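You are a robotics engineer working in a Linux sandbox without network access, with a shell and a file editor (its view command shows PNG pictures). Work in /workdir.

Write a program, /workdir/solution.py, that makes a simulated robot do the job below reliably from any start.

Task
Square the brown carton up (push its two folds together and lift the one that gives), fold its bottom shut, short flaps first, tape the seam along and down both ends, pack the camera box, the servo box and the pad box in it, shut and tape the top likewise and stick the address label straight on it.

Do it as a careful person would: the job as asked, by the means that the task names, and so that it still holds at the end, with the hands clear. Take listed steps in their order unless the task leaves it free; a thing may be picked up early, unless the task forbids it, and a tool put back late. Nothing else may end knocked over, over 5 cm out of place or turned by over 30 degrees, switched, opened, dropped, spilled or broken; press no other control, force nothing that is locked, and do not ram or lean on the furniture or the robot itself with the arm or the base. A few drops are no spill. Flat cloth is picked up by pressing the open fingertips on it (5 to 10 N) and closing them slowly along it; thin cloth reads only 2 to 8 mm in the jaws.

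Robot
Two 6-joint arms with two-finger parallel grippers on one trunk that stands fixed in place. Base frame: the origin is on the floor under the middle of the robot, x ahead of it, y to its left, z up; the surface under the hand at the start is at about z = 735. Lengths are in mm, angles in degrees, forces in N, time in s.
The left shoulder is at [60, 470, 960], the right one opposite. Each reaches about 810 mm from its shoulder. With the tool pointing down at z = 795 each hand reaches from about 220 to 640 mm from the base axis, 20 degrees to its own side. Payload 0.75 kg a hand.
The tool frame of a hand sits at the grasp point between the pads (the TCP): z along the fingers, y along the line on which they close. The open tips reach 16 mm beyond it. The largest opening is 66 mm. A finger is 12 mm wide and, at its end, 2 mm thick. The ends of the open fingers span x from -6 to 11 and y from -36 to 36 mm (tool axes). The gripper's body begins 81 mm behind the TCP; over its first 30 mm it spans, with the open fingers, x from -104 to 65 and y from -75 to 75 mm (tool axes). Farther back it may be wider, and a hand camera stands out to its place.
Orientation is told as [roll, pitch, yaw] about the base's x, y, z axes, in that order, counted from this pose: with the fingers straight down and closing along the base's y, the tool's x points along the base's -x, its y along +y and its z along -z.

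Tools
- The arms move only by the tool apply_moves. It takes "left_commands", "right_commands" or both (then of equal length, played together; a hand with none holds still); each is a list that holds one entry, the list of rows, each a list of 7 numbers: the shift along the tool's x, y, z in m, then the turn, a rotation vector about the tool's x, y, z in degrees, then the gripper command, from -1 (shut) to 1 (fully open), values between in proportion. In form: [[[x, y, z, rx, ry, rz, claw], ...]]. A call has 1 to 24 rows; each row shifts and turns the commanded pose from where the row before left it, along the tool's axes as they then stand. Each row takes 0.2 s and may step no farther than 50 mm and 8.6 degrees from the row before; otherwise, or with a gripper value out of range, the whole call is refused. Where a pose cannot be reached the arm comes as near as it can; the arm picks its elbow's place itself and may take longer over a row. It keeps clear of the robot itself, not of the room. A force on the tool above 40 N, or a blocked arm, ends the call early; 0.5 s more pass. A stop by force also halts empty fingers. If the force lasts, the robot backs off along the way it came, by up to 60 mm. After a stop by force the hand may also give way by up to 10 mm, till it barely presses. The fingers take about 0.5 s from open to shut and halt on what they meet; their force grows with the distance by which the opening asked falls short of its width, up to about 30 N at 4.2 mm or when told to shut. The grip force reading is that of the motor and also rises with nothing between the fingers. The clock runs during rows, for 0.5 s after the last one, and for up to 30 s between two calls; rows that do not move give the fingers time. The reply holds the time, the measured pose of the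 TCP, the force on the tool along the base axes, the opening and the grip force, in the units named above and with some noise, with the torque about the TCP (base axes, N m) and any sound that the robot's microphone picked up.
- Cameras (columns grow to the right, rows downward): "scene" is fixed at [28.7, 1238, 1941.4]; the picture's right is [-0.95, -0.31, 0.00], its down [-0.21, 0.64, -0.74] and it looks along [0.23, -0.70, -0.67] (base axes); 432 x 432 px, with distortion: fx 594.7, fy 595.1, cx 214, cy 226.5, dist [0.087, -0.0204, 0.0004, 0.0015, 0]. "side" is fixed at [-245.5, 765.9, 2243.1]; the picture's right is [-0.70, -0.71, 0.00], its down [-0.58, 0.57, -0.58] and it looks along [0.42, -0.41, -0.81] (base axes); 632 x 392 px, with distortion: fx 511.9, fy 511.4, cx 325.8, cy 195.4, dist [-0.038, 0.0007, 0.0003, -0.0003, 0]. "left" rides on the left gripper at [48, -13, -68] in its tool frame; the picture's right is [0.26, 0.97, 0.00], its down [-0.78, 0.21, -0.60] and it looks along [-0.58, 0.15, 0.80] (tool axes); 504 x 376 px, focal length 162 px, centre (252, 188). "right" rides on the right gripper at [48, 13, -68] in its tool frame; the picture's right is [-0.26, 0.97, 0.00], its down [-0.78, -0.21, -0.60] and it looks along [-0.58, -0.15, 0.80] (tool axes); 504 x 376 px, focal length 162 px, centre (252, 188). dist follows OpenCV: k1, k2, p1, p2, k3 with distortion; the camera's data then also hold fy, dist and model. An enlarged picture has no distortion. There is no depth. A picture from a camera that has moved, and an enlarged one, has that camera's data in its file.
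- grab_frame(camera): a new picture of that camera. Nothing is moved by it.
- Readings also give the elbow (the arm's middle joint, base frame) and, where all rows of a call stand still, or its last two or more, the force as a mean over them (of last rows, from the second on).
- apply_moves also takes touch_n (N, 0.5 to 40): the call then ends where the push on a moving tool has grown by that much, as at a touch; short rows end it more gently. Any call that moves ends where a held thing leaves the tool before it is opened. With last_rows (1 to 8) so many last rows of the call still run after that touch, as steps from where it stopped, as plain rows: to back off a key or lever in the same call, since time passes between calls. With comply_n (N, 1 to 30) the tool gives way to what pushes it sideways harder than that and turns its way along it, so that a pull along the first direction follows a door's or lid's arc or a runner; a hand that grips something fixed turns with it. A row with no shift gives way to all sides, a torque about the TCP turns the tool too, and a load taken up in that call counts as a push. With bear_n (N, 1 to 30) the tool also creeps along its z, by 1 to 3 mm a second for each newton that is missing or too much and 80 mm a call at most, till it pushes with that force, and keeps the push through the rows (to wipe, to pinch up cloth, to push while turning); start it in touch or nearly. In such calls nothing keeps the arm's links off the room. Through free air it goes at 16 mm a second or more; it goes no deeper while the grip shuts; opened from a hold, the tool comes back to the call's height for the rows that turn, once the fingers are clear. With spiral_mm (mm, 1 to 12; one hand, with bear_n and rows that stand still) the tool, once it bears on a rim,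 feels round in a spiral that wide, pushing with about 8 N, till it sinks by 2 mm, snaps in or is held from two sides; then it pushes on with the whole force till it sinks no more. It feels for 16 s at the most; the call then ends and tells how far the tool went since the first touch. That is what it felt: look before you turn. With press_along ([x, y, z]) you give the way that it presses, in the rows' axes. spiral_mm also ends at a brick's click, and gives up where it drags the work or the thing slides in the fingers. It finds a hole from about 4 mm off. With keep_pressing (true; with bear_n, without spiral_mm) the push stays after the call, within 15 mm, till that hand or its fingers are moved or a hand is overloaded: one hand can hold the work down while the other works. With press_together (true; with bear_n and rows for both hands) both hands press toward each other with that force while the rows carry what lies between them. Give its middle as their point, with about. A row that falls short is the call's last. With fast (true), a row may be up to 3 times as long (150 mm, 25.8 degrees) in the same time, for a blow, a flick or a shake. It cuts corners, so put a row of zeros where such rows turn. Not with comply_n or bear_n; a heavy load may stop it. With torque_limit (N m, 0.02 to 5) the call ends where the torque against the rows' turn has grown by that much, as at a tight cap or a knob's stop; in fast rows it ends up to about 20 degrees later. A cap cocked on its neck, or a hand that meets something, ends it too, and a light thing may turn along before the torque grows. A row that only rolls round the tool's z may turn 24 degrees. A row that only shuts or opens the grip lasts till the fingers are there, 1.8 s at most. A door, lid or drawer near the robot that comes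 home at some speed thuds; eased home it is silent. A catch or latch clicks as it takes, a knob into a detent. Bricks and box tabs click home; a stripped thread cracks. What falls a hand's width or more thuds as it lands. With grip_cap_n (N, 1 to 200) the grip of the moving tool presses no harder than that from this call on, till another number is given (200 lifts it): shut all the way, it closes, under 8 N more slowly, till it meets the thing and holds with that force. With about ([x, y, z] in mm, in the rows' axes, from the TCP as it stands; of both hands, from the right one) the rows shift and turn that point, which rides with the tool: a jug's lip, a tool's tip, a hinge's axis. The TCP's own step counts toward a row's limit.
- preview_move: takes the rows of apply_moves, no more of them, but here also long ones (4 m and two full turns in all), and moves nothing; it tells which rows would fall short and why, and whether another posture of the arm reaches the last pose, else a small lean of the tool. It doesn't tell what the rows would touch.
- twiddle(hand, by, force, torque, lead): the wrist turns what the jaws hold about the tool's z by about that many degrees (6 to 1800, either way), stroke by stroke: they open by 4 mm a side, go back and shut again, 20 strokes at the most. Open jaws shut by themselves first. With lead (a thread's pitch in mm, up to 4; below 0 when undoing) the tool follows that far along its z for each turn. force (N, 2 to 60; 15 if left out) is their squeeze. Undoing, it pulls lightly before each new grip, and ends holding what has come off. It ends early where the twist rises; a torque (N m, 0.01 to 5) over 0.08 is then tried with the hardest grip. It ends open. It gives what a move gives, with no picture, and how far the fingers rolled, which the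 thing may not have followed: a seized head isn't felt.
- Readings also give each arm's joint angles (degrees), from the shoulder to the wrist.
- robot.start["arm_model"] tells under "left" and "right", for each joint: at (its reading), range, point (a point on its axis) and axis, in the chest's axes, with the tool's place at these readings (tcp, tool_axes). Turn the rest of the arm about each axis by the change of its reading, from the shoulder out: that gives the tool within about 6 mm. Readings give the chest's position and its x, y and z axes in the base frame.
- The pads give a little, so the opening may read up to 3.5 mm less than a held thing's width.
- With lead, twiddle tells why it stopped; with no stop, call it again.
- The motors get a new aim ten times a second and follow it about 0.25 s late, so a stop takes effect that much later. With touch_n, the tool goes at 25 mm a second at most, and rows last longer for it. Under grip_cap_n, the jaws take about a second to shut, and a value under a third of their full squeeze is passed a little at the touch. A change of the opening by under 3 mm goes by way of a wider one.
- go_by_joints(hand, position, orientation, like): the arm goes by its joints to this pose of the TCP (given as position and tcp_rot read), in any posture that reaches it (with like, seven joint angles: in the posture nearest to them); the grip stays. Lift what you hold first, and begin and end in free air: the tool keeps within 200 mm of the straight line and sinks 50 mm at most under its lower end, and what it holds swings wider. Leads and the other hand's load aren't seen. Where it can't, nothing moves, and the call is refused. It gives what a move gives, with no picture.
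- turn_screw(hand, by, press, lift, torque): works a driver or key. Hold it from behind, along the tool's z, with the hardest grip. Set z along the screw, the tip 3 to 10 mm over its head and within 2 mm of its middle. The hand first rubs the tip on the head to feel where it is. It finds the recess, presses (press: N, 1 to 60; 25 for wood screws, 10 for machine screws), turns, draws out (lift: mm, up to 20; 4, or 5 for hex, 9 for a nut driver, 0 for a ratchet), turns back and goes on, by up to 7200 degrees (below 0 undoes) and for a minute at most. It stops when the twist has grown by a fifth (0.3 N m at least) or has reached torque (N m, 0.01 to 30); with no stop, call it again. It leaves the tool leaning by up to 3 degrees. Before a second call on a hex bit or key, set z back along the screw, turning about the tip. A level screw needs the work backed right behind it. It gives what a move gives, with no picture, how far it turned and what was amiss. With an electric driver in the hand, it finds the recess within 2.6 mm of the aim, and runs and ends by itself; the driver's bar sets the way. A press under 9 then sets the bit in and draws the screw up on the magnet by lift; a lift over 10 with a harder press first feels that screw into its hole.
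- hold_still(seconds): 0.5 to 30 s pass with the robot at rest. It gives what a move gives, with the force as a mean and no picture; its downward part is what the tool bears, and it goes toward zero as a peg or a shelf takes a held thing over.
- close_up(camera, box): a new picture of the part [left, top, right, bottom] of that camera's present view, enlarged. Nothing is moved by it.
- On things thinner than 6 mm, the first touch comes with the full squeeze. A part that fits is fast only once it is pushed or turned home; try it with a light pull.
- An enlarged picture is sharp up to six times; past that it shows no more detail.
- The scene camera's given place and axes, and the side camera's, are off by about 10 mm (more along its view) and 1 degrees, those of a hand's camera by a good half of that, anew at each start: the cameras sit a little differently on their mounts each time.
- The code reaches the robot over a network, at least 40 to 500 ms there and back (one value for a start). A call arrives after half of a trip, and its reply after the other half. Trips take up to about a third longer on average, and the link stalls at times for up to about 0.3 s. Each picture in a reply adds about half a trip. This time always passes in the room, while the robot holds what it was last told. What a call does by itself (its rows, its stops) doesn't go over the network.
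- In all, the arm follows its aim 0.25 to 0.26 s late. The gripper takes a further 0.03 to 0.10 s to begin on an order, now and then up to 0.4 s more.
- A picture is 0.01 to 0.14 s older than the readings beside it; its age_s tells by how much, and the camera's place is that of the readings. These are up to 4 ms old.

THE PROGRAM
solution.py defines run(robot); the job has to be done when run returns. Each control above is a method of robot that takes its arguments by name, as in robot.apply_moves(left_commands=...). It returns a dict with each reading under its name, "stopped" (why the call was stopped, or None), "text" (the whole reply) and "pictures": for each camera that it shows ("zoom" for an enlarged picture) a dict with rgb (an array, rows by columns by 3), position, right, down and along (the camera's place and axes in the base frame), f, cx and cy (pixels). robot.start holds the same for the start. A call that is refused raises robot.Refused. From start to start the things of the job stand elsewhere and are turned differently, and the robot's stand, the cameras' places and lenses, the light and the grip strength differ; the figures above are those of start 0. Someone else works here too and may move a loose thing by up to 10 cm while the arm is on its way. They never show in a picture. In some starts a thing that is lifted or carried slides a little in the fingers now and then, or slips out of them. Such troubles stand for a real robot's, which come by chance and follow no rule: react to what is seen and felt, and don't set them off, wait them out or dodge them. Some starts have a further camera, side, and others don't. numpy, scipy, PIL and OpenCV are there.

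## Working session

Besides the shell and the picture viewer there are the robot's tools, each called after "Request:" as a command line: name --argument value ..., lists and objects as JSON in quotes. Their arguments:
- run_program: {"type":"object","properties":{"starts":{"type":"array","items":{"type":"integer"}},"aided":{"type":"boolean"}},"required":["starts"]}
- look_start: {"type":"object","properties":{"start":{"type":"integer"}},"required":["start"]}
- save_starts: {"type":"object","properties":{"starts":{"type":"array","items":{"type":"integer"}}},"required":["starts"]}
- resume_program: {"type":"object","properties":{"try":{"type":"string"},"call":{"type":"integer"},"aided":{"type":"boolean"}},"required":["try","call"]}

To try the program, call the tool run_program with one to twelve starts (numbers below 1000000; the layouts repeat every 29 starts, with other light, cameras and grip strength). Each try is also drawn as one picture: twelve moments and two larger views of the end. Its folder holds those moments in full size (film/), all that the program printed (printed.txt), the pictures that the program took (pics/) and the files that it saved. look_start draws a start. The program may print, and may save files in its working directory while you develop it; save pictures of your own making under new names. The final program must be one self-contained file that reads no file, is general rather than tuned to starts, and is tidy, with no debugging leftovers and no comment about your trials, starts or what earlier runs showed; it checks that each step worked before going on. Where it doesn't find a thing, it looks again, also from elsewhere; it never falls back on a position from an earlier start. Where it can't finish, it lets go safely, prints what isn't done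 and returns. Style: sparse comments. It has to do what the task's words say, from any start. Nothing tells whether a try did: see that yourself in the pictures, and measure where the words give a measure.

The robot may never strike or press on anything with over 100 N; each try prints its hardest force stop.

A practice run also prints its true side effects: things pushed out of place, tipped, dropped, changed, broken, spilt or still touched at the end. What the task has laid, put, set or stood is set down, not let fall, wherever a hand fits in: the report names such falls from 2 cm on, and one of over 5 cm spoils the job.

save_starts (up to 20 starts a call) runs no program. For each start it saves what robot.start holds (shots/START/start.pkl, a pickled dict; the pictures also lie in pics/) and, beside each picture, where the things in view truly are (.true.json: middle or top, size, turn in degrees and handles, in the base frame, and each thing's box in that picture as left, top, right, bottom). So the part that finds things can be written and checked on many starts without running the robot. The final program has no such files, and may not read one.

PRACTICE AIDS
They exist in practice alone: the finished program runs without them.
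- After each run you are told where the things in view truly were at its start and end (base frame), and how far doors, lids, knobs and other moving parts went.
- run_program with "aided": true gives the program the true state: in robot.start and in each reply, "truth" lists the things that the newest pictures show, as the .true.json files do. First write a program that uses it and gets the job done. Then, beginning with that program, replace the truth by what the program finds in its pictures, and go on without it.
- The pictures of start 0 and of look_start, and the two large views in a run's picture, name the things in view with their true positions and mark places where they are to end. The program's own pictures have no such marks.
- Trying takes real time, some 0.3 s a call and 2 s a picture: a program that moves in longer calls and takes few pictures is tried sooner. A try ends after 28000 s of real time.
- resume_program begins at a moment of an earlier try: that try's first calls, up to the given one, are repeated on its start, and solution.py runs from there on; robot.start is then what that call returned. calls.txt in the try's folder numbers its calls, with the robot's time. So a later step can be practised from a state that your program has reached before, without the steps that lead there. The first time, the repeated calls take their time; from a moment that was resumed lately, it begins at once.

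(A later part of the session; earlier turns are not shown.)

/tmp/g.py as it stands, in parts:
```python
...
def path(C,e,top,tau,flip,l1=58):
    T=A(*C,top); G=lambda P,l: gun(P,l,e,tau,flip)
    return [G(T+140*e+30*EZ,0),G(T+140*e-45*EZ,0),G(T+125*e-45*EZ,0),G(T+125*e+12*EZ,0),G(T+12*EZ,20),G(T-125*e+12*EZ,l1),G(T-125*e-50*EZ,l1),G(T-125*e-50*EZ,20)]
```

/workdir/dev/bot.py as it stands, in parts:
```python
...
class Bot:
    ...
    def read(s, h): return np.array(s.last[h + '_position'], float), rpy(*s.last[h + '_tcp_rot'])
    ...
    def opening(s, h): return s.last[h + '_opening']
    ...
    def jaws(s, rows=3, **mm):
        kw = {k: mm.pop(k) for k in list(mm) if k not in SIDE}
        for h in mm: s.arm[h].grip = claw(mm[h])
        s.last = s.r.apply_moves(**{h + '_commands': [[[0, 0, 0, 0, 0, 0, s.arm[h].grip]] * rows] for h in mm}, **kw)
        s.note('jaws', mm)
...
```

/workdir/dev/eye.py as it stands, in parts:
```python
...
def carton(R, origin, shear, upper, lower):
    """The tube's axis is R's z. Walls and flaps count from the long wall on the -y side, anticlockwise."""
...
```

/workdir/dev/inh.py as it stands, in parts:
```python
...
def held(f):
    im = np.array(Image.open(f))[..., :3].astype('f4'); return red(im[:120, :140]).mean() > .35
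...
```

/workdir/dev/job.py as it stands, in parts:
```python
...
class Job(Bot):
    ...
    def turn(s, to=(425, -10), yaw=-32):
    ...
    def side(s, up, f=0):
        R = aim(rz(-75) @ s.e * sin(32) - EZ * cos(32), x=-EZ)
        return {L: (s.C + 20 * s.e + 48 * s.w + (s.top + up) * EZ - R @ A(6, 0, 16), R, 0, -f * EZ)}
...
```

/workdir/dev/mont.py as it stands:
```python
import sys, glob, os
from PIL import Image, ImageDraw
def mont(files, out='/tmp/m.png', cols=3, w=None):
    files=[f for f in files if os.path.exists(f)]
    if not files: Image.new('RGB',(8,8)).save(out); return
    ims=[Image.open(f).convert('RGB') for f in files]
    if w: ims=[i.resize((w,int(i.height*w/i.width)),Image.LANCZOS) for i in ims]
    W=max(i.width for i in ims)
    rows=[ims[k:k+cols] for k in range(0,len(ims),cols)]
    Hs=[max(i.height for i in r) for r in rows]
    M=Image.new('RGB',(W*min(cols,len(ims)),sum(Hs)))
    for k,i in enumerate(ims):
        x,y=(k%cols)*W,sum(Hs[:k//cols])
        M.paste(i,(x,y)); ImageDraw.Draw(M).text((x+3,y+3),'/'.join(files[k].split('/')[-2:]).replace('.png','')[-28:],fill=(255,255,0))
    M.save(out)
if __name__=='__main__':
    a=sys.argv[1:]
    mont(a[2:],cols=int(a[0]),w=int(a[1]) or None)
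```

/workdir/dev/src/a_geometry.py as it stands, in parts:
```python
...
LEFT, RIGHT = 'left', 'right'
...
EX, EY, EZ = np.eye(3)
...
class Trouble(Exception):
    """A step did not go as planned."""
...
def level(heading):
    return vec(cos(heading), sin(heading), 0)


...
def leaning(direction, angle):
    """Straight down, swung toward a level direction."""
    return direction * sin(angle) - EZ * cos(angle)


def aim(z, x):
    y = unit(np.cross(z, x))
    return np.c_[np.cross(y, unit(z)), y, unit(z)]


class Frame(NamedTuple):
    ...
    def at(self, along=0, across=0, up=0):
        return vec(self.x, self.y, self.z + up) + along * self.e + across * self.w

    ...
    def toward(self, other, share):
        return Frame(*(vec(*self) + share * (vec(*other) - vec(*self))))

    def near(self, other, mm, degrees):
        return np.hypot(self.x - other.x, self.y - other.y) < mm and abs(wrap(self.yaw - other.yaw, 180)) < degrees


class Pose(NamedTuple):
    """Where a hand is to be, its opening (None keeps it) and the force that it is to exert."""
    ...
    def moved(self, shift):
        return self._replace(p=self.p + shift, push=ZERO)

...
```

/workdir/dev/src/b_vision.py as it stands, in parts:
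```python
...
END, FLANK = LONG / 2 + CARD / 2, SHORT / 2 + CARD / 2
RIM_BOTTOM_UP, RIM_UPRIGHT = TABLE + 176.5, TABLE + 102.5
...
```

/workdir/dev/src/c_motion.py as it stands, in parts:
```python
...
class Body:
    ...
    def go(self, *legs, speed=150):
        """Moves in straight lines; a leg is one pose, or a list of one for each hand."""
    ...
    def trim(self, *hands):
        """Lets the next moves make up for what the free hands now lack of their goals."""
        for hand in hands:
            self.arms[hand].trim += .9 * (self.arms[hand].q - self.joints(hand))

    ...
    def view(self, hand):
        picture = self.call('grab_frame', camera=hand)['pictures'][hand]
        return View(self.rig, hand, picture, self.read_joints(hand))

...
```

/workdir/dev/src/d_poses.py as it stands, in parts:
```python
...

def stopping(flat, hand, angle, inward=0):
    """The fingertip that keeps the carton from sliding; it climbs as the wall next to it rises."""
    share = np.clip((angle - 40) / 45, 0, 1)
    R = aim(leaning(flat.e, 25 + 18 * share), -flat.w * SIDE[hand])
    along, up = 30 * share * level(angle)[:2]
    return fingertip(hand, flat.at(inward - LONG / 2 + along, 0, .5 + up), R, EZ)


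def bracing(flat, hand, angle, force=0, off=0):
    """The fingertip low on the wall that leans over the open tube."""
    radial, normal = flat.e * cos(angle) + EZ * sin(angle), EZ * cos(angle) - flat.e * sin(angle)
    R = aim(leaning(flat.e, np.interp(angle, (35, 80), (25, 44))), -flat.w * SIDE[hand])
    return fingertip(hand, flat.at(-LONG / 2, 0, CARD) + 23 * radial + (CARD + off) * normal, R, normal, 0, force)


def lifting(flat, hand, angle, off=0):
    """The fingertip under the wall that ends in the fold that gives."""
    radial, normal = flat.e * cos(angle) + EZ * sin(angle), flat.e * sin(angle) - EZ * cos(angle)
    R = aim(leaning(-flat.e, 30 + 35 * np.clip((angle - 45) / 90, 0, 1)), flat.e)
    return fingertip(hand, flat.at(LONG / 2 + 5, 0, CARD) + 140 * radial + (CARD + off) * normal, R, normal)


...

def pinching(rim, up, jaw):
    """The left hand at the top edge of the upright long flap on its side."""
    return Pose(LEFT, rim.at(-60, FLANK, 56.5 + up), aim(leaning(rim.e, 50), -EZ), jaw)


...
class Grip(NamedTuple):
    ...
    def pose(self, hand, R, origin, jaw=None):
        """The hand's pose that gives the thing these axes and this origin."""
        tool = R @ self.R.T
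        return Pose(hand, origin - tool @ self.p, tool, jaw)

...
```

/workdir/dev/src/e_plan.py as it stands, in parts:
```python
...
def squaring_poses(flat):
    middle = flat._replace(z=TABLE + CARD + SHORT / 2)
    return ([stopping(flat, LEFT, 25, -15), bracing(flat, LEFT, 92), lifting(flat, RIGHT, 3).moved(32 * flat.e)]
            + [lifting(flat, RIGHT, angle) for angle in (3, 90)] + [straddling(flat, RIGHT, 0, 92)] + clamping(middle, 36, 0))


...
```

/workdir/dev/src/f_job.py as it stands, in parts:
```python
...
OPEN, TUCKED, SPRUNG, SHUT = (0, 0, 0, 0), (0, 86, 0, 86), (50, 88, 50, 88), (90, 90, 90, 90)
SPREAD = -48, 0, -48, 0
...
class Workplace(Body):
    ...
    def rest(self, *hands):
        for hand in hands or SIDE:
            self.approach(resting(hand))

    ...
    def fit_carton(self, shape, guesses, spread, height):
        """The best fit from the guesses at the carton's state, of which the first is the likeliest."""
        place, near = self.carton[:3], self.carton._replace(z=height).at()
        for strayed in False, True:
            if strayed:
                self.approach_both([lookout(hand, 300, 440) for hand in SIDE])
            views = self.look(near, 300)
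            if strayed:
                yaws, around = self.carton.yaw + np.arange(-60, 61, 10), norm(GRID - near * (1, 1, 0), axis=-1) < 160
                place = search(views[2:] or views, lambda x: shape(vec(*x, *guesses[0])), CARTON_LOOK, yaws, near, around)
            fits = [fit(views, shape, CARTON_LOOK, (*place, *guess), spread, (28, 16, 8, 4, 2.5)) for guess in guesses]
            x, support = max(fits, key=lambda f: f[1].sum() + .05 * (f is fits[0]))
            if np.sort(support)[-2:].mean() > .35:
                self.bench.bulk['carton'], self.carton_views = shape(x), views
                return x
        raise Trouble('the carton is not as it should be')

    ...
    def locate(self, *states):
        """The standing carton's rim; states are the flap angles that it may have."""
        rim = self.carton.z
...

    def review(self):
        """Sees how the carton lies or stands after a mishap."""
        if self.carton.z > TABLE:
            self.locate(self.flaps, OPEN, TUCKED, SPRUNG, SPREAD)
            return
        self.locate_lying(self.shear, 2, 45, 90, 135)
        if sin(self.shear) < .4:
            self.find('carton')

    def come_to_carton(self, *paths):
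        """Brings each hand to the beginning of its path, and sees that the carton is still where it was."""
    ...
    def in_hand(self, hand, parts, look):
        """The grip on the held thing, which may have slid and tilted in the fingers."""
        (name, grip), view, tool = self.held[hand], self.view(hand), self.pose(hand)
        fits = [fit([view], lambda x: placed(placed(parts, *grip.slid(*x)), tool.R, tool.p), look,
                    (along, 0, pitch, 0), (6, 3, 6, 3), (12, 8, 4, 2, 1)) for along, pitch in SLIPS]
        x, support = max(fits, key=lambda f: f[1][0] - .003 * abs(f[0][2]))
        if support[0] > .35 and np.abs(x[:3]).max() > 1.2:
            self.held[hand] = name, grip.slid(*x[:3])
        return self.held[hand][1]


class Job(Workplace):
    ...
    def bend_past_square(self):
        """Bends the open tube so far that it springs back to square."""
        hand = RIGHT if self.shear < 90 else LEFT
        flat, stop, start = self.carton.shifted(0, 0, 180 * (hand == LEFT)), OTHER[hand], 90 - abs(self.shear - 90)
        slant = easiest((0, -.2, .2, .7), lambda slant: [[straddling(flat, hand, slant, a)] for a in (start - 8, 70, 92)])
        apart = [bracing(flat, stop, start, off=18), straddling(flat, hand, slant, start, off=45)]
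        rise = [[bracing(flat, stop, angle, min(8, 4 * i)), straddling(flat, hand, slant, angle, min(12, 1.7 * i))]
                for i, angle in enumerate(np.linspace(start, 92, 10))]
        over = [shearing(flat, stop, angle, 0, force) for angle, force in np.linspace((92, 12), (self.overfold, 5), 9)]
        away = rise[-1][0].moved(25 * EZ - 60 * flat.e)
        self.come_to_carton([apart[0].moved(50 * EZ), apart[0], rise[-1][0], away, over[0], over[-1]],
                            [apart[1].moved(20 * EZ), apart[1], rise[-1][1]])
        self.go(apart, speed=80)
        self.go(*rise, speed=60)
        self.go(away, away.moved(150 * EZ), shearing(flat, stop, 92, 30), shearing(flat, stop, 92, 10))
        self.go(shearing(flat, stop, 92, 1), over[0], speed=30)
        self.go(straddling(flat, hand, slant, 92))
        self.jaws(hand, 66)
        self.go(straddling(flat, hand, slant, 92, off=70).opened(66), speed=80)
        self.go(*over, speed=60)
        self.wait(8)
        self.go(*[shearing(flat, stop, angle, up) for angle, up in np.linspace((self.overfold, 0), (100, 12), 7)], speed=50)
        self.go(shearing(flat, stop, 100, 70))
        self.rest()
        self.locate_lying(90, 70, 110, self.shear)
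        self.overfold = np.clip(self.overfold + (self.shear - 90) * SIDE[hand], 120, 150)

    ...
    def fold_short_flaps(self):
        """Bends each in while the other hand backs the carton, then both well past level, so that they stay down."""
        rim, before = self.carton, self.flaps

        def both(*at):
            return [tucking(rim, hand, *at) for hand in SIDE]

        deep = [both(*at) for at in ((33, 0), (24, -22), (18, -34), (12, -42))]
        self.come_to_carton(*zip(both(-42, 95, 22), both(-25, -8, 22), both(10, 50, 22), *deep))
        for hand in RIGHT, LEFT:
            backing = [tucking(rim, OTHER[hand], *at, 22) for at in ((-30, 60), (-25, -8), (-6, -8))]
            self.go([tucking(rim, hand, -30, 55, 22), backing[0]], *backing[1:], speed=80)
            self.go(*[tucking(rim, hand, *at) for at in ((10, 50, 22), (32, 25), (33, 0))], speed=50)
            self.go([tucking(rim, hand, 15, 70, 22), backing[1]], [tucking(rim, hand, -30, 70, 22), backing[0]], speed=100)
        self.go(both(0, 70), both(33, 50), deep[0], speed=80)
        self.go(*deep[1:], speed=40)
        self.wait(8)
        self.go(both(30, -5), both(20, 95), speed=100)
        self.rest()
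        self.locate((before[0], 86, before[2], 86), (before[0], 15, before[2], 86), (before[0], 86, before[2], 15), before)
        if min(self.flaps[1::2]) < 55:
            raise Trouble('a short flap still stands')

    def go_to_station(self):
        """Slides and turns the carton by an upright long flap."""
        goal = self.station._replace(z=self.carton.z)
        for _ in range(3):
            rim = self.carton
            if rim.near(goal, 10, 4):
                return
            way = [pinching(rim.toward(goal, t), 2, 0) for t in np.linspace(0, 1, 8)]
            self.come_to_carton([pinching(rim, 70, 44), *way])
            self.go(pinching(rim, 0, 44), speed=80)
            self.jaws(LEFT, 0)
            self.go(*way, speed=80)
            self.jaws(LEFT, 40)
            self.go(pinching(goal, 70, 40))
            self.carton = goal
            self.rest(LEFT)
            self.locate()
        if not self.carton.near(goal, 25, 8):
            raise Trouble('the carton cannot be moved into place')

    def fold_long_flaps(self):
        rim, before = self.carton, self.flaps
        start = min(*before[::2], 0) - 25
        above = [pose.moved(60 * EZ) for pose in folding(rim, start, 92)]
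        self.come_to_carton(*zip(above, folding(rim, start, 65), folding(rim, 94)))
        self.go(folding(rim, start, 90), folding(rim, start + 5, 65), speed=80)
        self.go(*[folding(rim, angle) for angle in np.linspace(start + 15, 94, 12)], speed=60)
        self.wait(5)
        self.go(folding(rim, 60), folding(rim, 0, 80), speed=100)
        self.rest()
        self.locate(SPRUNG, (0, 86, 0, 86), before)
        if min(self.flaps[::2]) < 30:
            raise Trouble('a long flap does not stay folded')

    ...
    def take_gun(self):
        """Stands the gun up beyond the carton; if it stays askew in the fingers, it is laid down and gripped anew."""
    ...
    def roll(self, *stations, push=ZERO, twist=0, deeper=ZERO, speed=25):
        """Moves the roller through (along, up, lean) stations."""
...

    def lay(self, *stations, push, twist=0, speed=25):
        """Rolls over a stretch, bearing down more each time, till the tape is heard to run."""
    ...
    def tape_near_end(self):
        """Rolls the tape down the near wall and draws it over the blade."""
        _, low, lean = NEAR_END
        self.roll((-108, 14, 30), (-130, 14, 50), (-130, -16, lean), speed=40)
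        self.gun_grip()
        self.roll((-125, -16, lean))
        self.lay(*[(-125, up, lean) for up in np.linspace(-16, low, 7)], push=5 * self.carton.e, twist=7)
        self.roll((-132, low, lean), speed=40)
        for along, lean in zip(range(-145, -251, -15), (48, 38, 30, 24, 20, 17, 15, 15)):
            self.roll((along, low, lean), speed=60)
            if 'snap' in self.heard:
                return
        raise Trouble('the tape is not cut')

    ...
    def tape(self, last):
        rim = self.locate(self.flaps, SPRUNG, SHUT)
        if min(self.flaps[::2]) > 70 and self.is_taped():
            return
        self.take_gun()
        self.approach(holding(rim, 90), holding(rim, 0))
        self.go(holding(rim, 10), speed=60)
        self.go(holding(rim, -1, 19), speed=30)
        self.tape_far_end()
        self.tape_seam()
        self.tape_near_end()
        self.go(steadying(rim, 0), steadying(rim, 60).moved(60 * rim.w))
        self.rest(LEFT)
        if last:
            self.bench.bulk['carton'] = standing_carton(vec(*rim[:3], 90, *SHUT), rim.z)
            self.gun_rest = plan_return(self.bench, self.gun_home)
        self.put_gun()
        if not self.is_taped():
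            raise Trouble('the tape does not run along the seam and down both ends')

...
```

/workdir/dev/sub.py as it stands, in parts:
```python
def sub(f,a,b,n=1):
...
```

View /workdir/runs/089_start9/film.png

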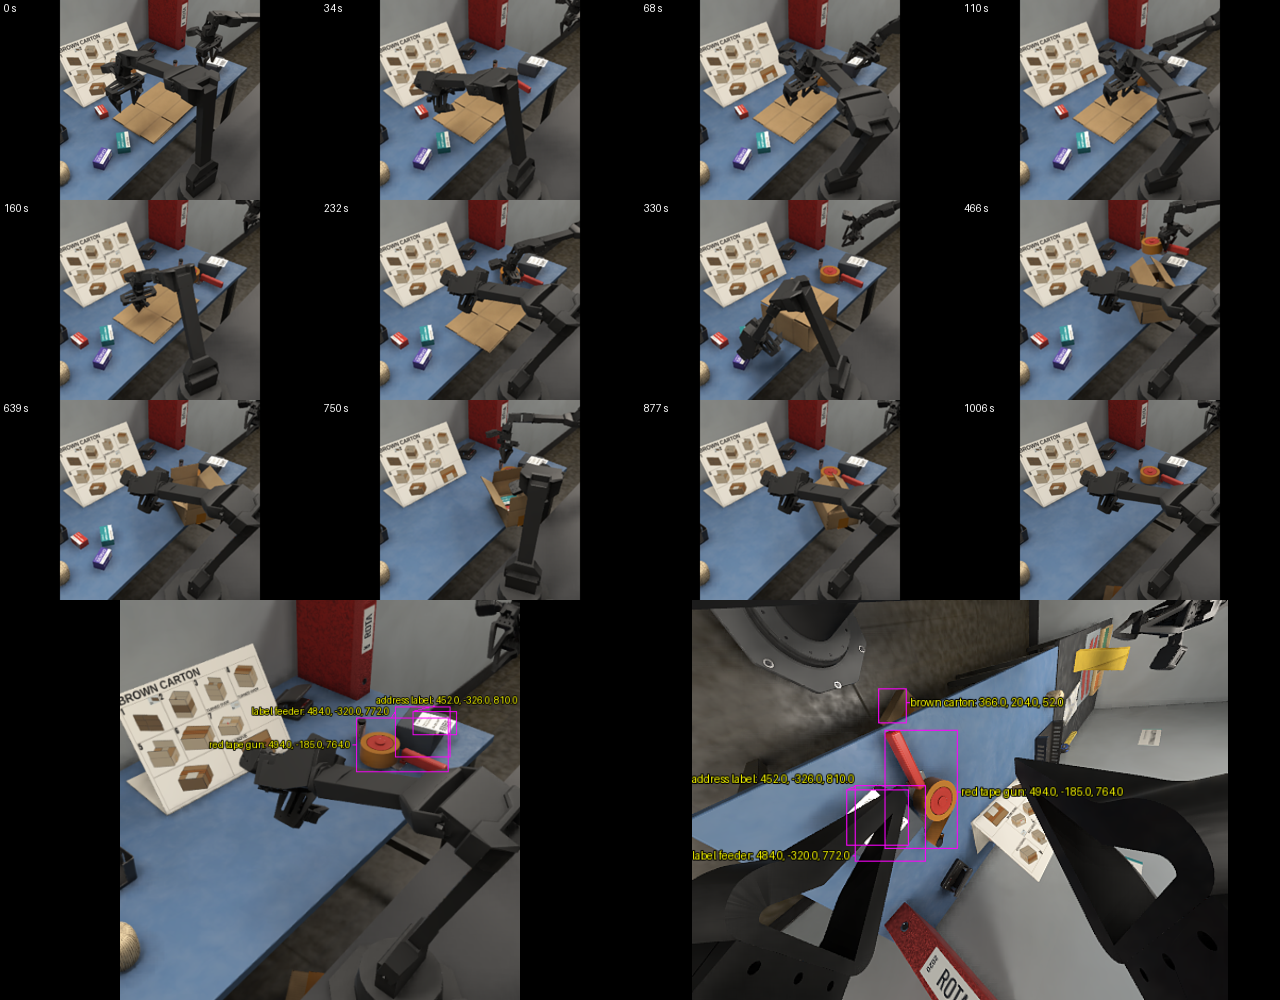

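```bash
cd /workdir && cp -r dev/src dev/src_bak_1300 && cat > /tmp/e1.py <<'E'
import sys; sys.path.insert(0,'dev'); from sub import sub
# chock
sub('d', '''def stopping(flat, hand, angle, inward=0):''', '''def stopping(flat, hand, angle, inward=0, climb=30):''')
sub('d', '''    along, up = 30 * share * level(angle)[:2]''', '''    along, up = climb * share * level(angle)[:2]''')
s = open('dev/src/d_poses.py').read(); a = s.index('def bracing'); b = s.index('def lifting'); open('dev/src/d_poses.py', 'w').write(s[:a] + s[b:])
sub('e', 'bracing(flat, LEFT, 92)', 'stopping(flat, LEFT, 92, -5, 5)')
sub('f', 'apart = [bracing(flat, stop, start, off=18), straddling', 'apart = [stopping(flat, stop, start, -22, 5), straddling')
sub('f', 'rise = [[bracing(flat, stop, angle, min(8, 4 * i)), straddling', 'rise = [[stopping(flat, stop, angle, -5, 5), straddling')
sub('f', '''        self.go(apart, speed=80)
        self.go(*rise, speed=60)
''', '''        self.go([apart[0].moved(8 * EZ), apart[1]], speed=80)
        self.trim(stop)
        self.go(apart, *rise, speed=60)
''')
# carton hypotheses
sub('f', '''            x, support = max(fits, key=lambda f: f[1].sum() + .05 * (f is fits[0]))
''', '''            scores = [support.sum() - .005 * np.abs(x[3:] - guess).sum() for (x, support), guess in zip(fits, guesses)]
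            x, support = fits[np.argmax([scores[0] + .1, *scores[1:]])]
''')
sub('f', 'self.locate(self.flaps, OPEN, TUCKED, SPRUNG, SPREAD)', 'self.locate(self.flaps, OPEN, TUCKED, SPRUNG, SHUT, SPREAD)')
sub('f', '''        (name, grip), view, tool = self.held[hand], self.view(hand), self.pose(hand)
''', '''        (name, grip), view, tool = self.held[hand], self.view(hand), self.pose(hand)
        if self.opening(hand) < 12:
            raise Trouble(f'the {name} has slipped out of the fingers')
''')
# station
sub('d', '''def pinching(rim, up, jaw):
    """The left hand at the top edge of the upright long flap on its side."""
    return Pose(LEFT, rim.at(-60, FLANK, 56.5 + up), aim(leaning(rim.e, 50), -EZ), jaw)
''', '''def pinching(rim, angle, off, jaw):
    """The left hand at the free edge of the long flap on its side."""
    flap = turn(angle * rim.e)
    return Pose(LEFT, rim.at(-60, FLANK) + (56.5 + off) * flap @ EZ, flap @ aim(leaning(rim.e, 50), -EZ), jaw)
''')
s = open('dev/src/f_job.py').read(); a = s.index('    def go_to_station'); b = s.index('    def fold_long_flaps')
open('dev/src/f_job.py', 'w').write(s[:a] + '''    def go_to_station(self, mm=10, degrees=4):
        """Slides and turns the carton by a long flap."""
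        goal = self.station._replace(z=self.carton.z)
        for _ in range(3):
            rim, flap = self.carton, self.flaps[2]
            if flap > 25 or rim.near(goal, mm, degrees) and rim.x > min(goal.x - 6, self.bench.edge + 62):
                return
            way = [pinching(rim.toward(goal, t), flap, 2, 0) for t in np.linspace(0, 1, 8)]
            self.come_to_carton([pinching(rim, flap, 70, 44), *way])
            self.go(pinching(rim, flap, 0, 44), speed=80)
            self.jaws(LEFT, 0)
            self.go(*way, speed=80)
            self.jaws(LEFT, 40)
            self.go(pinching(goal, flap, 70, 40))
            self.carton = goal
            self.rest(LEFT)
            self.locate()
        if not self.carton.near(goal, 25, 8):
            raise Trouble('the carton cannot be moved into place')

''' + s[b:])
sub('f', '''        rim, before = self.carton, self.flaps

        def both(*at):''', '''        if self.carton.z == RIM_UPRIGHT:
            self.go_to_station(20, 7)
        rim, before = self.carton, self.flaps

        def both(*at):''')
sub('f', '''    def fold_long_flaps(self):
''', '''    def fold_long_flaps(self):
        self.go_to_station(20, 7)
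''')
sub('f', '''            return
        self.take_gun()
''', '''            return
        if rim.x < self.bench.edge + 45:
            raise Trouble('the carton is too near the edge to be pressed on')
        self.take_gun()
''')
# near end
sub('f', '''        self.lay(*[(-125, up, lean) for up in np.linspace(-16, low, 7)], push=5 * self.carton.e, twist=7)
''', '''        wall = [(-125, up, lean) for up in np.linspace(-16, low, 7)]
        self.lay(*wall[:4], push=5 * self.carton.e, twist=7)
        self.roll(*wall[4:], push=5 * self.carton.e, twist=7)
''')
E
cat dev/sub.py; python3 /tmp/e1.py; W=200 dev/L 089_start10 17 17 a | grep -v "  fit" | sed -n 22,44p | cut -c1-200;  W=200 dev/L 089_start4 17 17 a | grep -v "  fit" | sed -n 26,44p | cut -c1-200
```

```text
def sub(f,a,b,n=1):
    import glob
    f=glob.glob('/workdir/dev/src/'+f+'_*.py')[0] if len(f)==1 else f
    s=open(f).read(); assert s.count(a)==n,(f,a,s.count(a)); open(f,'w').write(s.replace(a,b))
  . 568 894s a  r [ 577 -143  929] e[ 1.4 -2.   3.5] r0.6 F[ 6  2 -7] o21.9   
  . 569 898s a  r [ 577 -143  972] e[-0.7 -0.1  0.9] r0.3 F[ 3 -2 -7] o23.2 HEARD rip, rip, rip  
  . 570 899s a  r [ 578 -144  972] e[0.7 0.8 3.7] r0.2 F[-2 -1 -6] o22.1   
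  . 571 904s a  r [ 491  -81 1037] e[ 1.  -1.2  1.5] r0.4 F[ 5  3 -5] o22.0   
   in_hand tape gun sag 5.3 [ 40.2 -16.5   0.9] force 32.7 [[0.82], [0.81], [0.72], [0.75], [0.23], [0.21]]
  . 573 905s a  r [ 491  -80 1033] e[ 0.  -1.   1.5] r0.3 F[-2 -1 -3] o22.0   
  . 574 909s a  r [ 438  -42 1034] e[ 1.4 -2.6  1.8] r0.4 F[4 3 0] o22.0 HEARD rip, rip, rip  
  . 575 912s a  l [326  37 897] e[ 0.1 -0.7  0.3] r0.4 F[ 3 -4 -2] o65.9   
  . 576 915s a  l [438 107 917] e[-0.3  1.1 -1.4] r0.3 F[-4  3 -1] o0.0   
  . 577 918s a  r [ 394  -10 1034] e[ 1.8 -2.1  2.4] r0.2 F[4 3 1] o22.0 HEARD rip  
  . 578 920s a  r [ 345   25 1034] e[3.3 1.1 2.8] r1.2 F[ 0 -5  9] o22.0 HEARD rip, rip  
  . 579 923s a  r [ 300   58 1032] e[ 3.4 -0.   2.6] r1.4 F[ 0 -4  8] o22.0 HEARD rip  
  . 580 926s a  l [430  27 855] e[ 0.3 -0.3  1.1] r0.4 F[-1  4 26] o0.0   
  . 581 928s a  r [ 256   89 1028] e[ 3.8 -0.5  1.1] r1.7 F[ 1 -5  7] o22.1 HEARD rip  
  . 582 933s a  r [167 154 952] e[ 0.1 -0.4 -2.4] r0.2 F[ 0 -6 -3] o22.0   
   in_hand tape gun sag 5.3 [ 40.2 -16.5   0.9] force 32.5 [[0.84], [0.8], [0.8], [0.62], [0.27], [0.11]]
  . 584 935s a  r [171 151 952] e[ 0.7 -0.1  4. ] r0.6 F[-1  7 -6] o22.0   
  . 585 939s a  r [171 151 918] e[ 0.2  1.  -3.2] r0.6 F[-4 -1 -1] o23.2 HEARD rip, rip, snap, rip  
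   TROUBLE the tape has parted ['tape:1810', 'tape_near_end:1781', 'lay:1748']
  . 586 940s a  l [431  41 920] e[0.4 0.7 2.1] r0.2 F[ 0 -1 -3] o0.0   
  . 587 942s g  l [ 330  320 1040] e[0.  0.2 1.1] r0.4 F[3 0 0] o0.0   
  . 588 945s a  l [ 330  320 1040] e[-0.2  0.3  1. ] r0.3 F[-2  0  0] o66.0   
  . 589 950s a  r [ 542 -121 1086] e[ 1.5 -0.2 -3.6] r0.6 F[-5 -2 -4] o22.0 HEARD snap  
   in_hand tape gun sag 1.6 [ 36.8 -16.5  -0.9] force 33.1 [[0.84], [0.88], [0.84], [0.26], [0.2], [0.12]]
  . 602 938s a  r [ 509  -98 1030] e[ 0.6  0.4 -0.2] r0.4 F[-3 -2 -1] o21.6   
  . 603 942s a  r [ 458  -58 1031] e[ 0.6 -1.6  1.4] r0.5 F[4 2 1] o21.6 HEARD rip, rip, rip  
  . 604 945s a  l [350  26 897] e[-0.7  0.7 -0.3] r0.2 F[ 4 -4 -2] o65.7   
  . 605 948s a  l [465  92 917] e[-0.7  1.3  0.1] r0.1 F[-5  3 -1] o0.0   
  . 606 950s a  r [ 415  -24 1031] e[-0.  -0.9  1.5] r0.2 F[5 4 0] o21.6 HEARD rip  
  . 607 953s a  r [ 368   13 1031] e[1.8 0.8 1.4] r0.6 F[-2 -4  8] o21.6 HEARD rip, rip  
  . 608 955s a  r [ 325   47 1029] e[1.7 0.3 1.6] r0.8 F[ 0 -4  7] o21.6 HEARD rip  
  . 609 958s a  l [453  12 855] e[-0.9  0.3  0.1] r0.2 F[-3  6 23] o0.0   
  . 610 961s a  r [ 283   80 1025] e[1.5 0.2 0.6] r1.2 F[ 1 -4  7] o21.6 HEARD rip  
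  . 611 966s a  r [197 148 950] e[-1.7 -0.3 -2.2] r0.4 F[ 0 -5 -3] o21.6   
   in_hand tape gun sag 1.9 [ 36.8 -16.5   2.1] force 32.9 [[0.86], [0.85], [0.88], [0.35], [0.21], [0.07]]
  . 613 967s a  r [199 142 950] e[-2.   0.9  2.5] r0.3 F[ 0  6 -6] o21.6   
  . 614 971s a  r [199 142 916] e[-1.   2.1 -1.5] r0.8 F[-4 -2 -2] o23.0 HEARD rip, rip  
  . 615 973s a  r [194 147 916] e[-0.5  0.5 -3.1] r0.3 F[-1 -5 -2] o23.0   
  . 616 974s a  r [198 143 933] e[-0.1 -0.1  1.2] r0.1 F[ 0  6 -8] o23.0   
  . 617 975s a  r [207 136 950] e[-1.1  0.5  2.2] r0.2 F[ 0  6 -7] o23.0   
  . 618 976s a  r [214 131 960] e[-0.3  0.3  1.7] r0.1 F[ 0  6 -7] o23.0   
  . 619 977s a  r [216 129 966] e[-0.2  0.5  2. ] r0.2 F[ 0  6 -7] o23.0 HEARD snap  
```

```bash
cd /workdir && W=200 dev/L 089_start16 17 17 a | grep -v "  fit" | grep -B5 -A12 -m1 "snap" | cut -c1-200; for s in 1 2 4 6 9 10 16; do for st in 8 17; do echo -n "$s/$st: "; W=200 dev/L 089_start$s $st $st a | grep -E "in_hand|HEARD|o2[0-9]" | grep -B9 -m1 snap | grep -E "in_hand|HEARD" | tail -3 | sed 's/\[\[.*//; s/.*e\[/e[/' | tr -s ' ' | tr '\n' '|' | cut -c1-220; echo; done; done
```

```text
  . 558 796s a  l [441   6 855] e[-1.7 -1.2  0.8] r0.3 F[-2  3 23] o0.0   
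  . 559 798s a  r [ 270   74 1025] e[3.1 0.5 2.1] r1.2 F[ 1 -5  7] o21.8 HEARD rip  
  . 560 802s a  r [185 142 950] e[-0.4  0.3 -0.4] r0.1 F[ 1 -4 -1] o21.8   
   in_hand tape gun sag 2.5 [ 37.2 -16.5   1.1] force 33.3 [[0.85], [0.85], [0.85], [0.31], [0.21], [0.18]]
  . 562 803s a  r [189 139 950] e[ 0.9 -0.7 -0.1] r0.2 F[ 0  6 -7] o21.8   
  . 563 807s a  r [189 139 916] e[1.5 1.4 0.2] r0.5 F[-3  0 -1] o23.1 HEARD rip, rip, snap, rip  
   TROUBLE the tape has parted ['tape:1810', 'tape_near_end:1781', 'lay:1748']
  . 564 809s a  l [443  20 920] e[ 1.1 -0.2  3.7] r0.3 F[ 0  0 -2] o0.0   
  . 565 811s g  l [ 330  320 1040] e[-0.1  0.1  0.8] r0.2 F[ 4 -1  0] o0.0   
  . 566 813s a  l [ 330  320 1040] e[-1.5  0.   1.2] r0.3 F[ 3 -1  0] o65.9   
  . 567 818s a  r [ 546 -147 1086] e[ 0.2 -0.7 -1.7] r0.4 F[-5 -2 -4] o21.6 HEARD snap  
  . 568 824s a  r [ 521 -334  989] e[ 0.   0.5 -0.2] r0.2 F[-5 -2 -4] o21.6   
  . 569 826s a  r [ 476 -348  944] e[-0.2 -0.5 -0.3] r0.1 F[-4 -1 -5] o21.6   
   in_hand tape gun sag 5.2 [ 40.8 -16.5   4. ] force 33.1 [[0.84], [0.8], [0.82], [0.52], [0.34], [0.18]]
  . 571 828s a  r [ 473 -348  791] e[-1.9 -0.9 -0.6] r0.5 F[ 0  0 -2] o21.6   
  . 572 829s a  r [ 470 -348  761] e[1.1 0.3 3.2] r0.5 F[-2 -2  2] o21.6   
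  . 573 830s a  r [ 470 -348  763] e[-0.5  0.4  1.1] r0.3 F[ 4  0 -3] o21.6   
  . 574 832s a  r [ 470 -348  763] e[-2.2  0.   1.3] r0.6 F[ 2  0 -3] o39.7   
1/8:  in_hand tape gun sag 2.9 [ 36.4 -16.5 1.7] force 32.5 |e[ 0.6 -1.3 -1.7] r0.6 F[-4 2 -3] o23.5 HEARD rip, rip |e[ 0.7 -1. 3.7] r0.5 F[ 0 0 -7] o22.4 HEARD snap |

1/17:  in_hand tape gun sag 3.7 [ 37.9 -16.5 1.9] force 32.8 |e[0.7 0. 0.5] r0.4 F[-4 0 -2] o23.2 HEARD rip, rip |e[ 0.5 -0.6 2.4] r0.6 F[ 0 0 -6] o22.7 HEARD snap |

2/8:  in_hand tape gun sag 3.1 [ 38.2 -16.5 4.6] force 33.0 |e[-2. -0. -1.3] r0.3 F[-4 5 -2] o23.0 HEARD rip, rip |e[ 0.5 -0.2 1.9] r0.3 F[-1 0 -7] o23.0 HEARD snap |

2/17: e[-1.4 -2. 2.1] r0.3 F[ 1 1 -1] o21.8 HEARD rip |e[ 2.3 -0.6 1.4] r1.1 F[ 0 -4 7] o21.8 HEARD rip |e[-0. -0.1 0.4] r0.3 F[ 2 4 -6] o21.8 HEARD snap, rip |

4/8:  in_hand tape gun sag 1.7 [ 37.4 -16.5 1.1] force 32.6 |e[ 0.3 0.4 -2.3] r0.7 F[-3 4 -2] o22.7 HEARD rip, rip |e[ 0.5 -0.1 1.2] r0.0 F[ 0 5 -6] o22.7 HEARD snap |

4/17:  in_hand tape gun sag 1.9 [ 36.8 -16.5 2.1] force 32.9 |e[-1. 2.1 -1.5] r0.8 F[-4 -2 -2] o23.0 HEARD rip, rip |e[-0.2 0.5 2. ] r0.2 F[ 0 6 -7] o23.0 HEARD snap |

6/8:  in_hand tape gun sag 1.5 [ 36.5 -16.5 -0.5] force 33.0 |e[-2.1 0.3 -1.2] r0.5 F[-5 4 -2] o22.9 HEARD rip, rip |e[-1.3 -0.3 1.5] r0.3 F[ 1 0 -7] o22.9 HEARD snap |

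6/17: 
9/8:  in_hand tape gun sag 7.1 [ 38. -16.5 4.1] force 33.0 |e[ 0.4 0.2 -3.5] r0.9 F[-4 4 -2] o23.2 HEARD rip, rip |e[ 1.2 -0.7 4.1] r0.5 F[ 0 0 -7] o22.4 HEARD snap |

9/17: e[3.1 0.3 1.8] r1.1 F[ 0 -4 8] o21.9 HEARD rip, rip |e[-4.6 2. -7. ] r1.8 F[-3 -4 3] o22.2 HEARD rip |e[ -0.7 -0.2 -22.8] r2.5 F[ 0 -4 -4] o21.7 HEARD snap, thud, thud, thud |

10/8:  in_hand tape gun sag 2.5 [ 38.9 -16.5 -2.2] force 33.4 |e[ 1.4 -0.6 -2.1] r0.6 F[-4 5 -3] o23.0 HEARD rip, rip |e[ 0.3 -1.6 3.3] r0.2 F[ 0 7 -5] o23.1 HEARD snap |

10/17: e[ 3.8 -0.5 1.1] r1.7 F[ 1 -5 7] o22.1 HEARD rip | in_hand tape gun sag 5.3 [ 40.2 -16.5 0.9] force 32.5 |e[ 0.2 1. -3.2] r0.6 F[-4 -1 -1] o23.2 HEARD rip, rip, snap, rip |

16/8:  in_hand tape gun sag 2.3 [ 36.7 -16.5 1.1] force 33.1 |e[-0.5 -0.2 -2.9] r0.6 F[-4 4 -2] o22.9 HEARD rip, rip |e[ 0.6 -0.8 1.7] r0.2 F[ 0 1 -7] o22.9 HEARD snap |

16/17: e[3.1 0.5 2.1] r1.2 F[ 1 -5 7] o21.8 HEARD rip | in_hand tape gun sag 2.5 [ 37.2 -16.5 1.1] force 33.3 |e[1.5 1.4 0.2] r0.5 F[-3 0 -1] o23.1 HEARD rip, rip, snap, rip |
```

```bash
cd /workdir && W=200 dev/L 089_start2 17 17 a | grep -v "  fit" | grep -B12 -A45 -m1 "snap" | cut -c1-170; grep -n "heard" runs/089_start16/calls.txt | head -3; sed -n 560,568p runs/089_start16/calls.txt | cut -c1-250
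```

```text
  . 600 860s a  r [ 574 -146  926] e[ 1.8 -2.9  2.6] r0.6 F[ 5  0 -8] o21.8   
  . 601 864s a  r [ 574 -146  969] e[-0.7 -1.6 -1.3] r0.6 F[ 6 -2 -7] o23.0 HEARD rip, rip, rip  
  . 602 865s a  r [ 576 -148  969] e[-0.8 -0.9  1.1] r0.3 F[-2 -1 -7] o22.1   
  . 603 869s a  r [ 492  -83 1033] e[ 0.5 -1.3 -0.2] r0.3 F[ 4  4 -6] o21.8   
   in_hand tape gun sag -2.9 [ 38.7 -16.5  -0.2] force 33.1 [[0.75], [0.74], [0.77], [0.41], [0.12], [0.14]]
  . 605 871s a  r [ 492  -83 1032] e[ 0.9 -0.7 -0.3] r0.4 F[1 0 0] o21.8   
  . 606 875s a  r [ 440  -43 1033] e[ 1.3 -3.7  1.8] r0.5 F[5 2 0] o21.8 HEARD rip, rip  
  . 607 877s a  l [334  43 897] e[-0.2 -1.2 -3. ] r0.2 F[ 3 -5 -2] o65.7   
  . 608 881s a  l [449 110 917] e[0.2 0.2 0.3] r0.2 F[-5  2  0] o0.2   
  . 609 883s a  r [ 397   -9 1033] e[-1.4 -2.   2.1] r0.3 F[ 1  1 -1] o21.8 HEARD rip  
  . 610 886s a  r [ 350   27 1032] e[ 2.3 -0.6  1.4] r1.1 F[ 0 -4  7] o21.8 HEARD rip  
  . 611 888s a  r [ 306   62 1031] e[ 1.2 -0.7  1. ] r1.3 F[ 0 -3  8] o21.8   
  . 612 891s a  r [ 350   27 1035] e[-0.  -0.1  0.4] r0.3 F[ 2  4 -6] o21.8 HEARD snap, rip  
  . 613 894s a  r [ 306   62 1027] e[ 2.1 -1.2  4.2] r1.6 F[ 0 -5  9] o21.8 HEARD rip, rip  
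  . 614 897s a  l [437  30 855] e[-1.1 -0.3  5.6] r0.5 F[-7  8 22] o0.2   
  . 615 899s a  r [ 264   95 1027] e[0.5 0.1 0.1] r1.0 F[ 0 -3  8] o21.8 HEARD rip  
  . 616 904s a  r [177 162 951] e[-0.2  0.5 -4.1] r0.5 F[ 1 -6 -3] o21.8   
   in_hand tape gun sag 1.4 [ 41.1 -16.5   1.4] force 32.7 [[0.88], [0.89], [0.77], [0.86], [0.18], [0.15]]
  . 618 905s a  r [180 161 953] e[-1.   0.2 -7. ] r0.7 F[ 2 -1 -7] o21.8   
  . 619 909s a  r [180 161 919] e[-3.4  1.4 -0.5] r0.4 F[-4 -1 -2] o22.6 HEARD rip, rip  
  . 620 910s a  r [175 166 919] e[-1.6 -0.3 -4.1] r0.6 F[-1 -6 -1] o22.6   
  . 621 912s a  r [180 162 936] e[1.3 2.1 3.7] r0.2 F[ 0  6 -7] o22.6   
  . 622 912s a  r [189 154 954] e[-0.7  1.3  3.8] r0.1 F[ 0  6 -6] o22.6   
  . 623 914s a  r [196 149 964] e[ 0.4 -0.   3. ] r0.2 F[-1  6 -7] o22.6   
  . 624 915s a  r [199 147 970] e[-0.5  0.4  1.9] r0.3 F[ 1  6 -7] o22.6   
  . 625 916s a  r [197 148 972] e[0.1 0.5 2.8] r0.4 F[ 0  0 -7] o22.6 HEARD snap  
  . 626 918s a  l [474  78 917] e[-1.7  2.5  2. ] r0.4 F[ 0  0 -3] o0.2   
  . 627 920s g  l [ 330  320 1040] e[-0.2 -0.4  0.3] r0.1 F[ 5 -1  0] o0.2   
  . 628 922s a  l [ 330  320 1040] e[-1.8 -0.1  0.4] r0.7 F[ 2  1 -1] o66.2   
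  . 629 927s a  r [ 544 -122 1086] e[-1.9 -1.2 -1.6] r0.7 F[-5 -2 -3] o22.5   
  . 630 932s a  r [ 507 -246  997] e[-2.3 -0.3 -2.1] r0.5 F[-4 -3 -5] o21.8   
  . 631 935s a  r [ 448 -227  944] e[-1.  -1.3 -0.9] r0.5 F[-6 -3 -6] o21.7   
   in_hand tape gun sag 19.0 [ 43.5 -16.5  13.7] force 32.9 [[0.96], [0.96], [0.9], [0.96], [0.96], [0.23]]
  . 633 936s a  r [ 457 -226  835] e[-1.9 -1.4 -2.6] r0.5 F[ 1  1 -2] o21.7   
  . 634 940s a  r [ 437 -229  760] e[0.3 0.6 2.9] r0.4 F[2 0 6] o21.8   
  . 635 941s a  r [ 437 -229  762] e[-1.7  0.1  1.1] r0.6 F[ 3  0 -1] o21.7   
  . 636 942s a  r [ 437 -229  762] e[-4.  -1.  -0.2] r0.7 F[ 2  1 -2] o39.5   
  . 637 944s a  r [ 437 -229  893] e[-3.1  2.2  0.9] r0.4 F[-1  0 -2] o39.5   
  . 638 946s g  r [ 433 -235  914] e[-0.2 -0.6  1.5] r0.2 F[5 1 0] o39.5   
  . 639 948s g  r [ 462 -248  967] e[-0.1 -0.5  1.1] r0.2 F[ 6  2 -1] o39.5   
  . 640 949s a  r [ 462 -248  967] e[-1.  -0.6  1.9] r0.4 F[ 3  1 -2] o65.7   
   locate (385 2 -37.9) [86.3 90.  83.8 90. ] TRUE (382 -1 -38) z787 bB=90 bT=90 fB=90 fT=90 lB=90 lT=90 lW=89 rT=90
   is_taped True [[63, -88, 109, 79], [37, 11, 44, 6], [98, 91, 112, 96], [110, 0, 100, 0], [0, 38, 0, 29]]
560 802.3 s apply_moves
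561 802.4 s grab_frame
562 803.4 s apply_moves
563 807.2 s apply_moves
564 808.9 s apply_moves
565 810.8 s go_by_joints
566 812.6 s apply_moves
567 818.1 s apply_moves
568 823.5 s apply_moves
```

```bash
cd /workdir && ls runs/089_start16/v05[5-9]* runs/089_start2/v06[1-9]*; python3 dev/mont.py 2 800 runs/089_start16/v0561_inhand.jpg runs/089_start10/v0583_inhand.jpg runs/089_start4/v0612_inhand.jpg runs/089_start2/v0617_inhand.jpg; cp /tmp/m.png /tmp/m1.png;  python3 dev/mont.py 1 1900 $(ls runs/089_start2/v064*carton.jpg runs/089_start16/v05[89]*carton.jpg | tail -3)
```

```text
runs/089_start16/v0550_inhand.jpg
runs/089_start16/v0561_inhand.jpg
runs/089_start16/v0570_inhand.jpg
runs/089_start16/v0582_carton.jpg
runs/089_start16/v0586_carton.jpg
runs/089_start16/v0591_carton.jpg
runs/089_start16/v0595_carton.jpg
runs/089_start16/v0599_label.jpg
runs/089_start2/v0617_inhand.jpg
runs/089_start2/v0632_inhand.jpg
runs/089_start2/v0644_carton.jpg
runs/089_start2/v0648_carton.jpg
runs/089_start2/v0652_label.jpg
runs/089_start2/v0655_label.jpg
runs/089_start2/v0661_label.jpg
runs/089_start2/v0680_label.jpg
runs/089_start2/v0699_label.jpg
```

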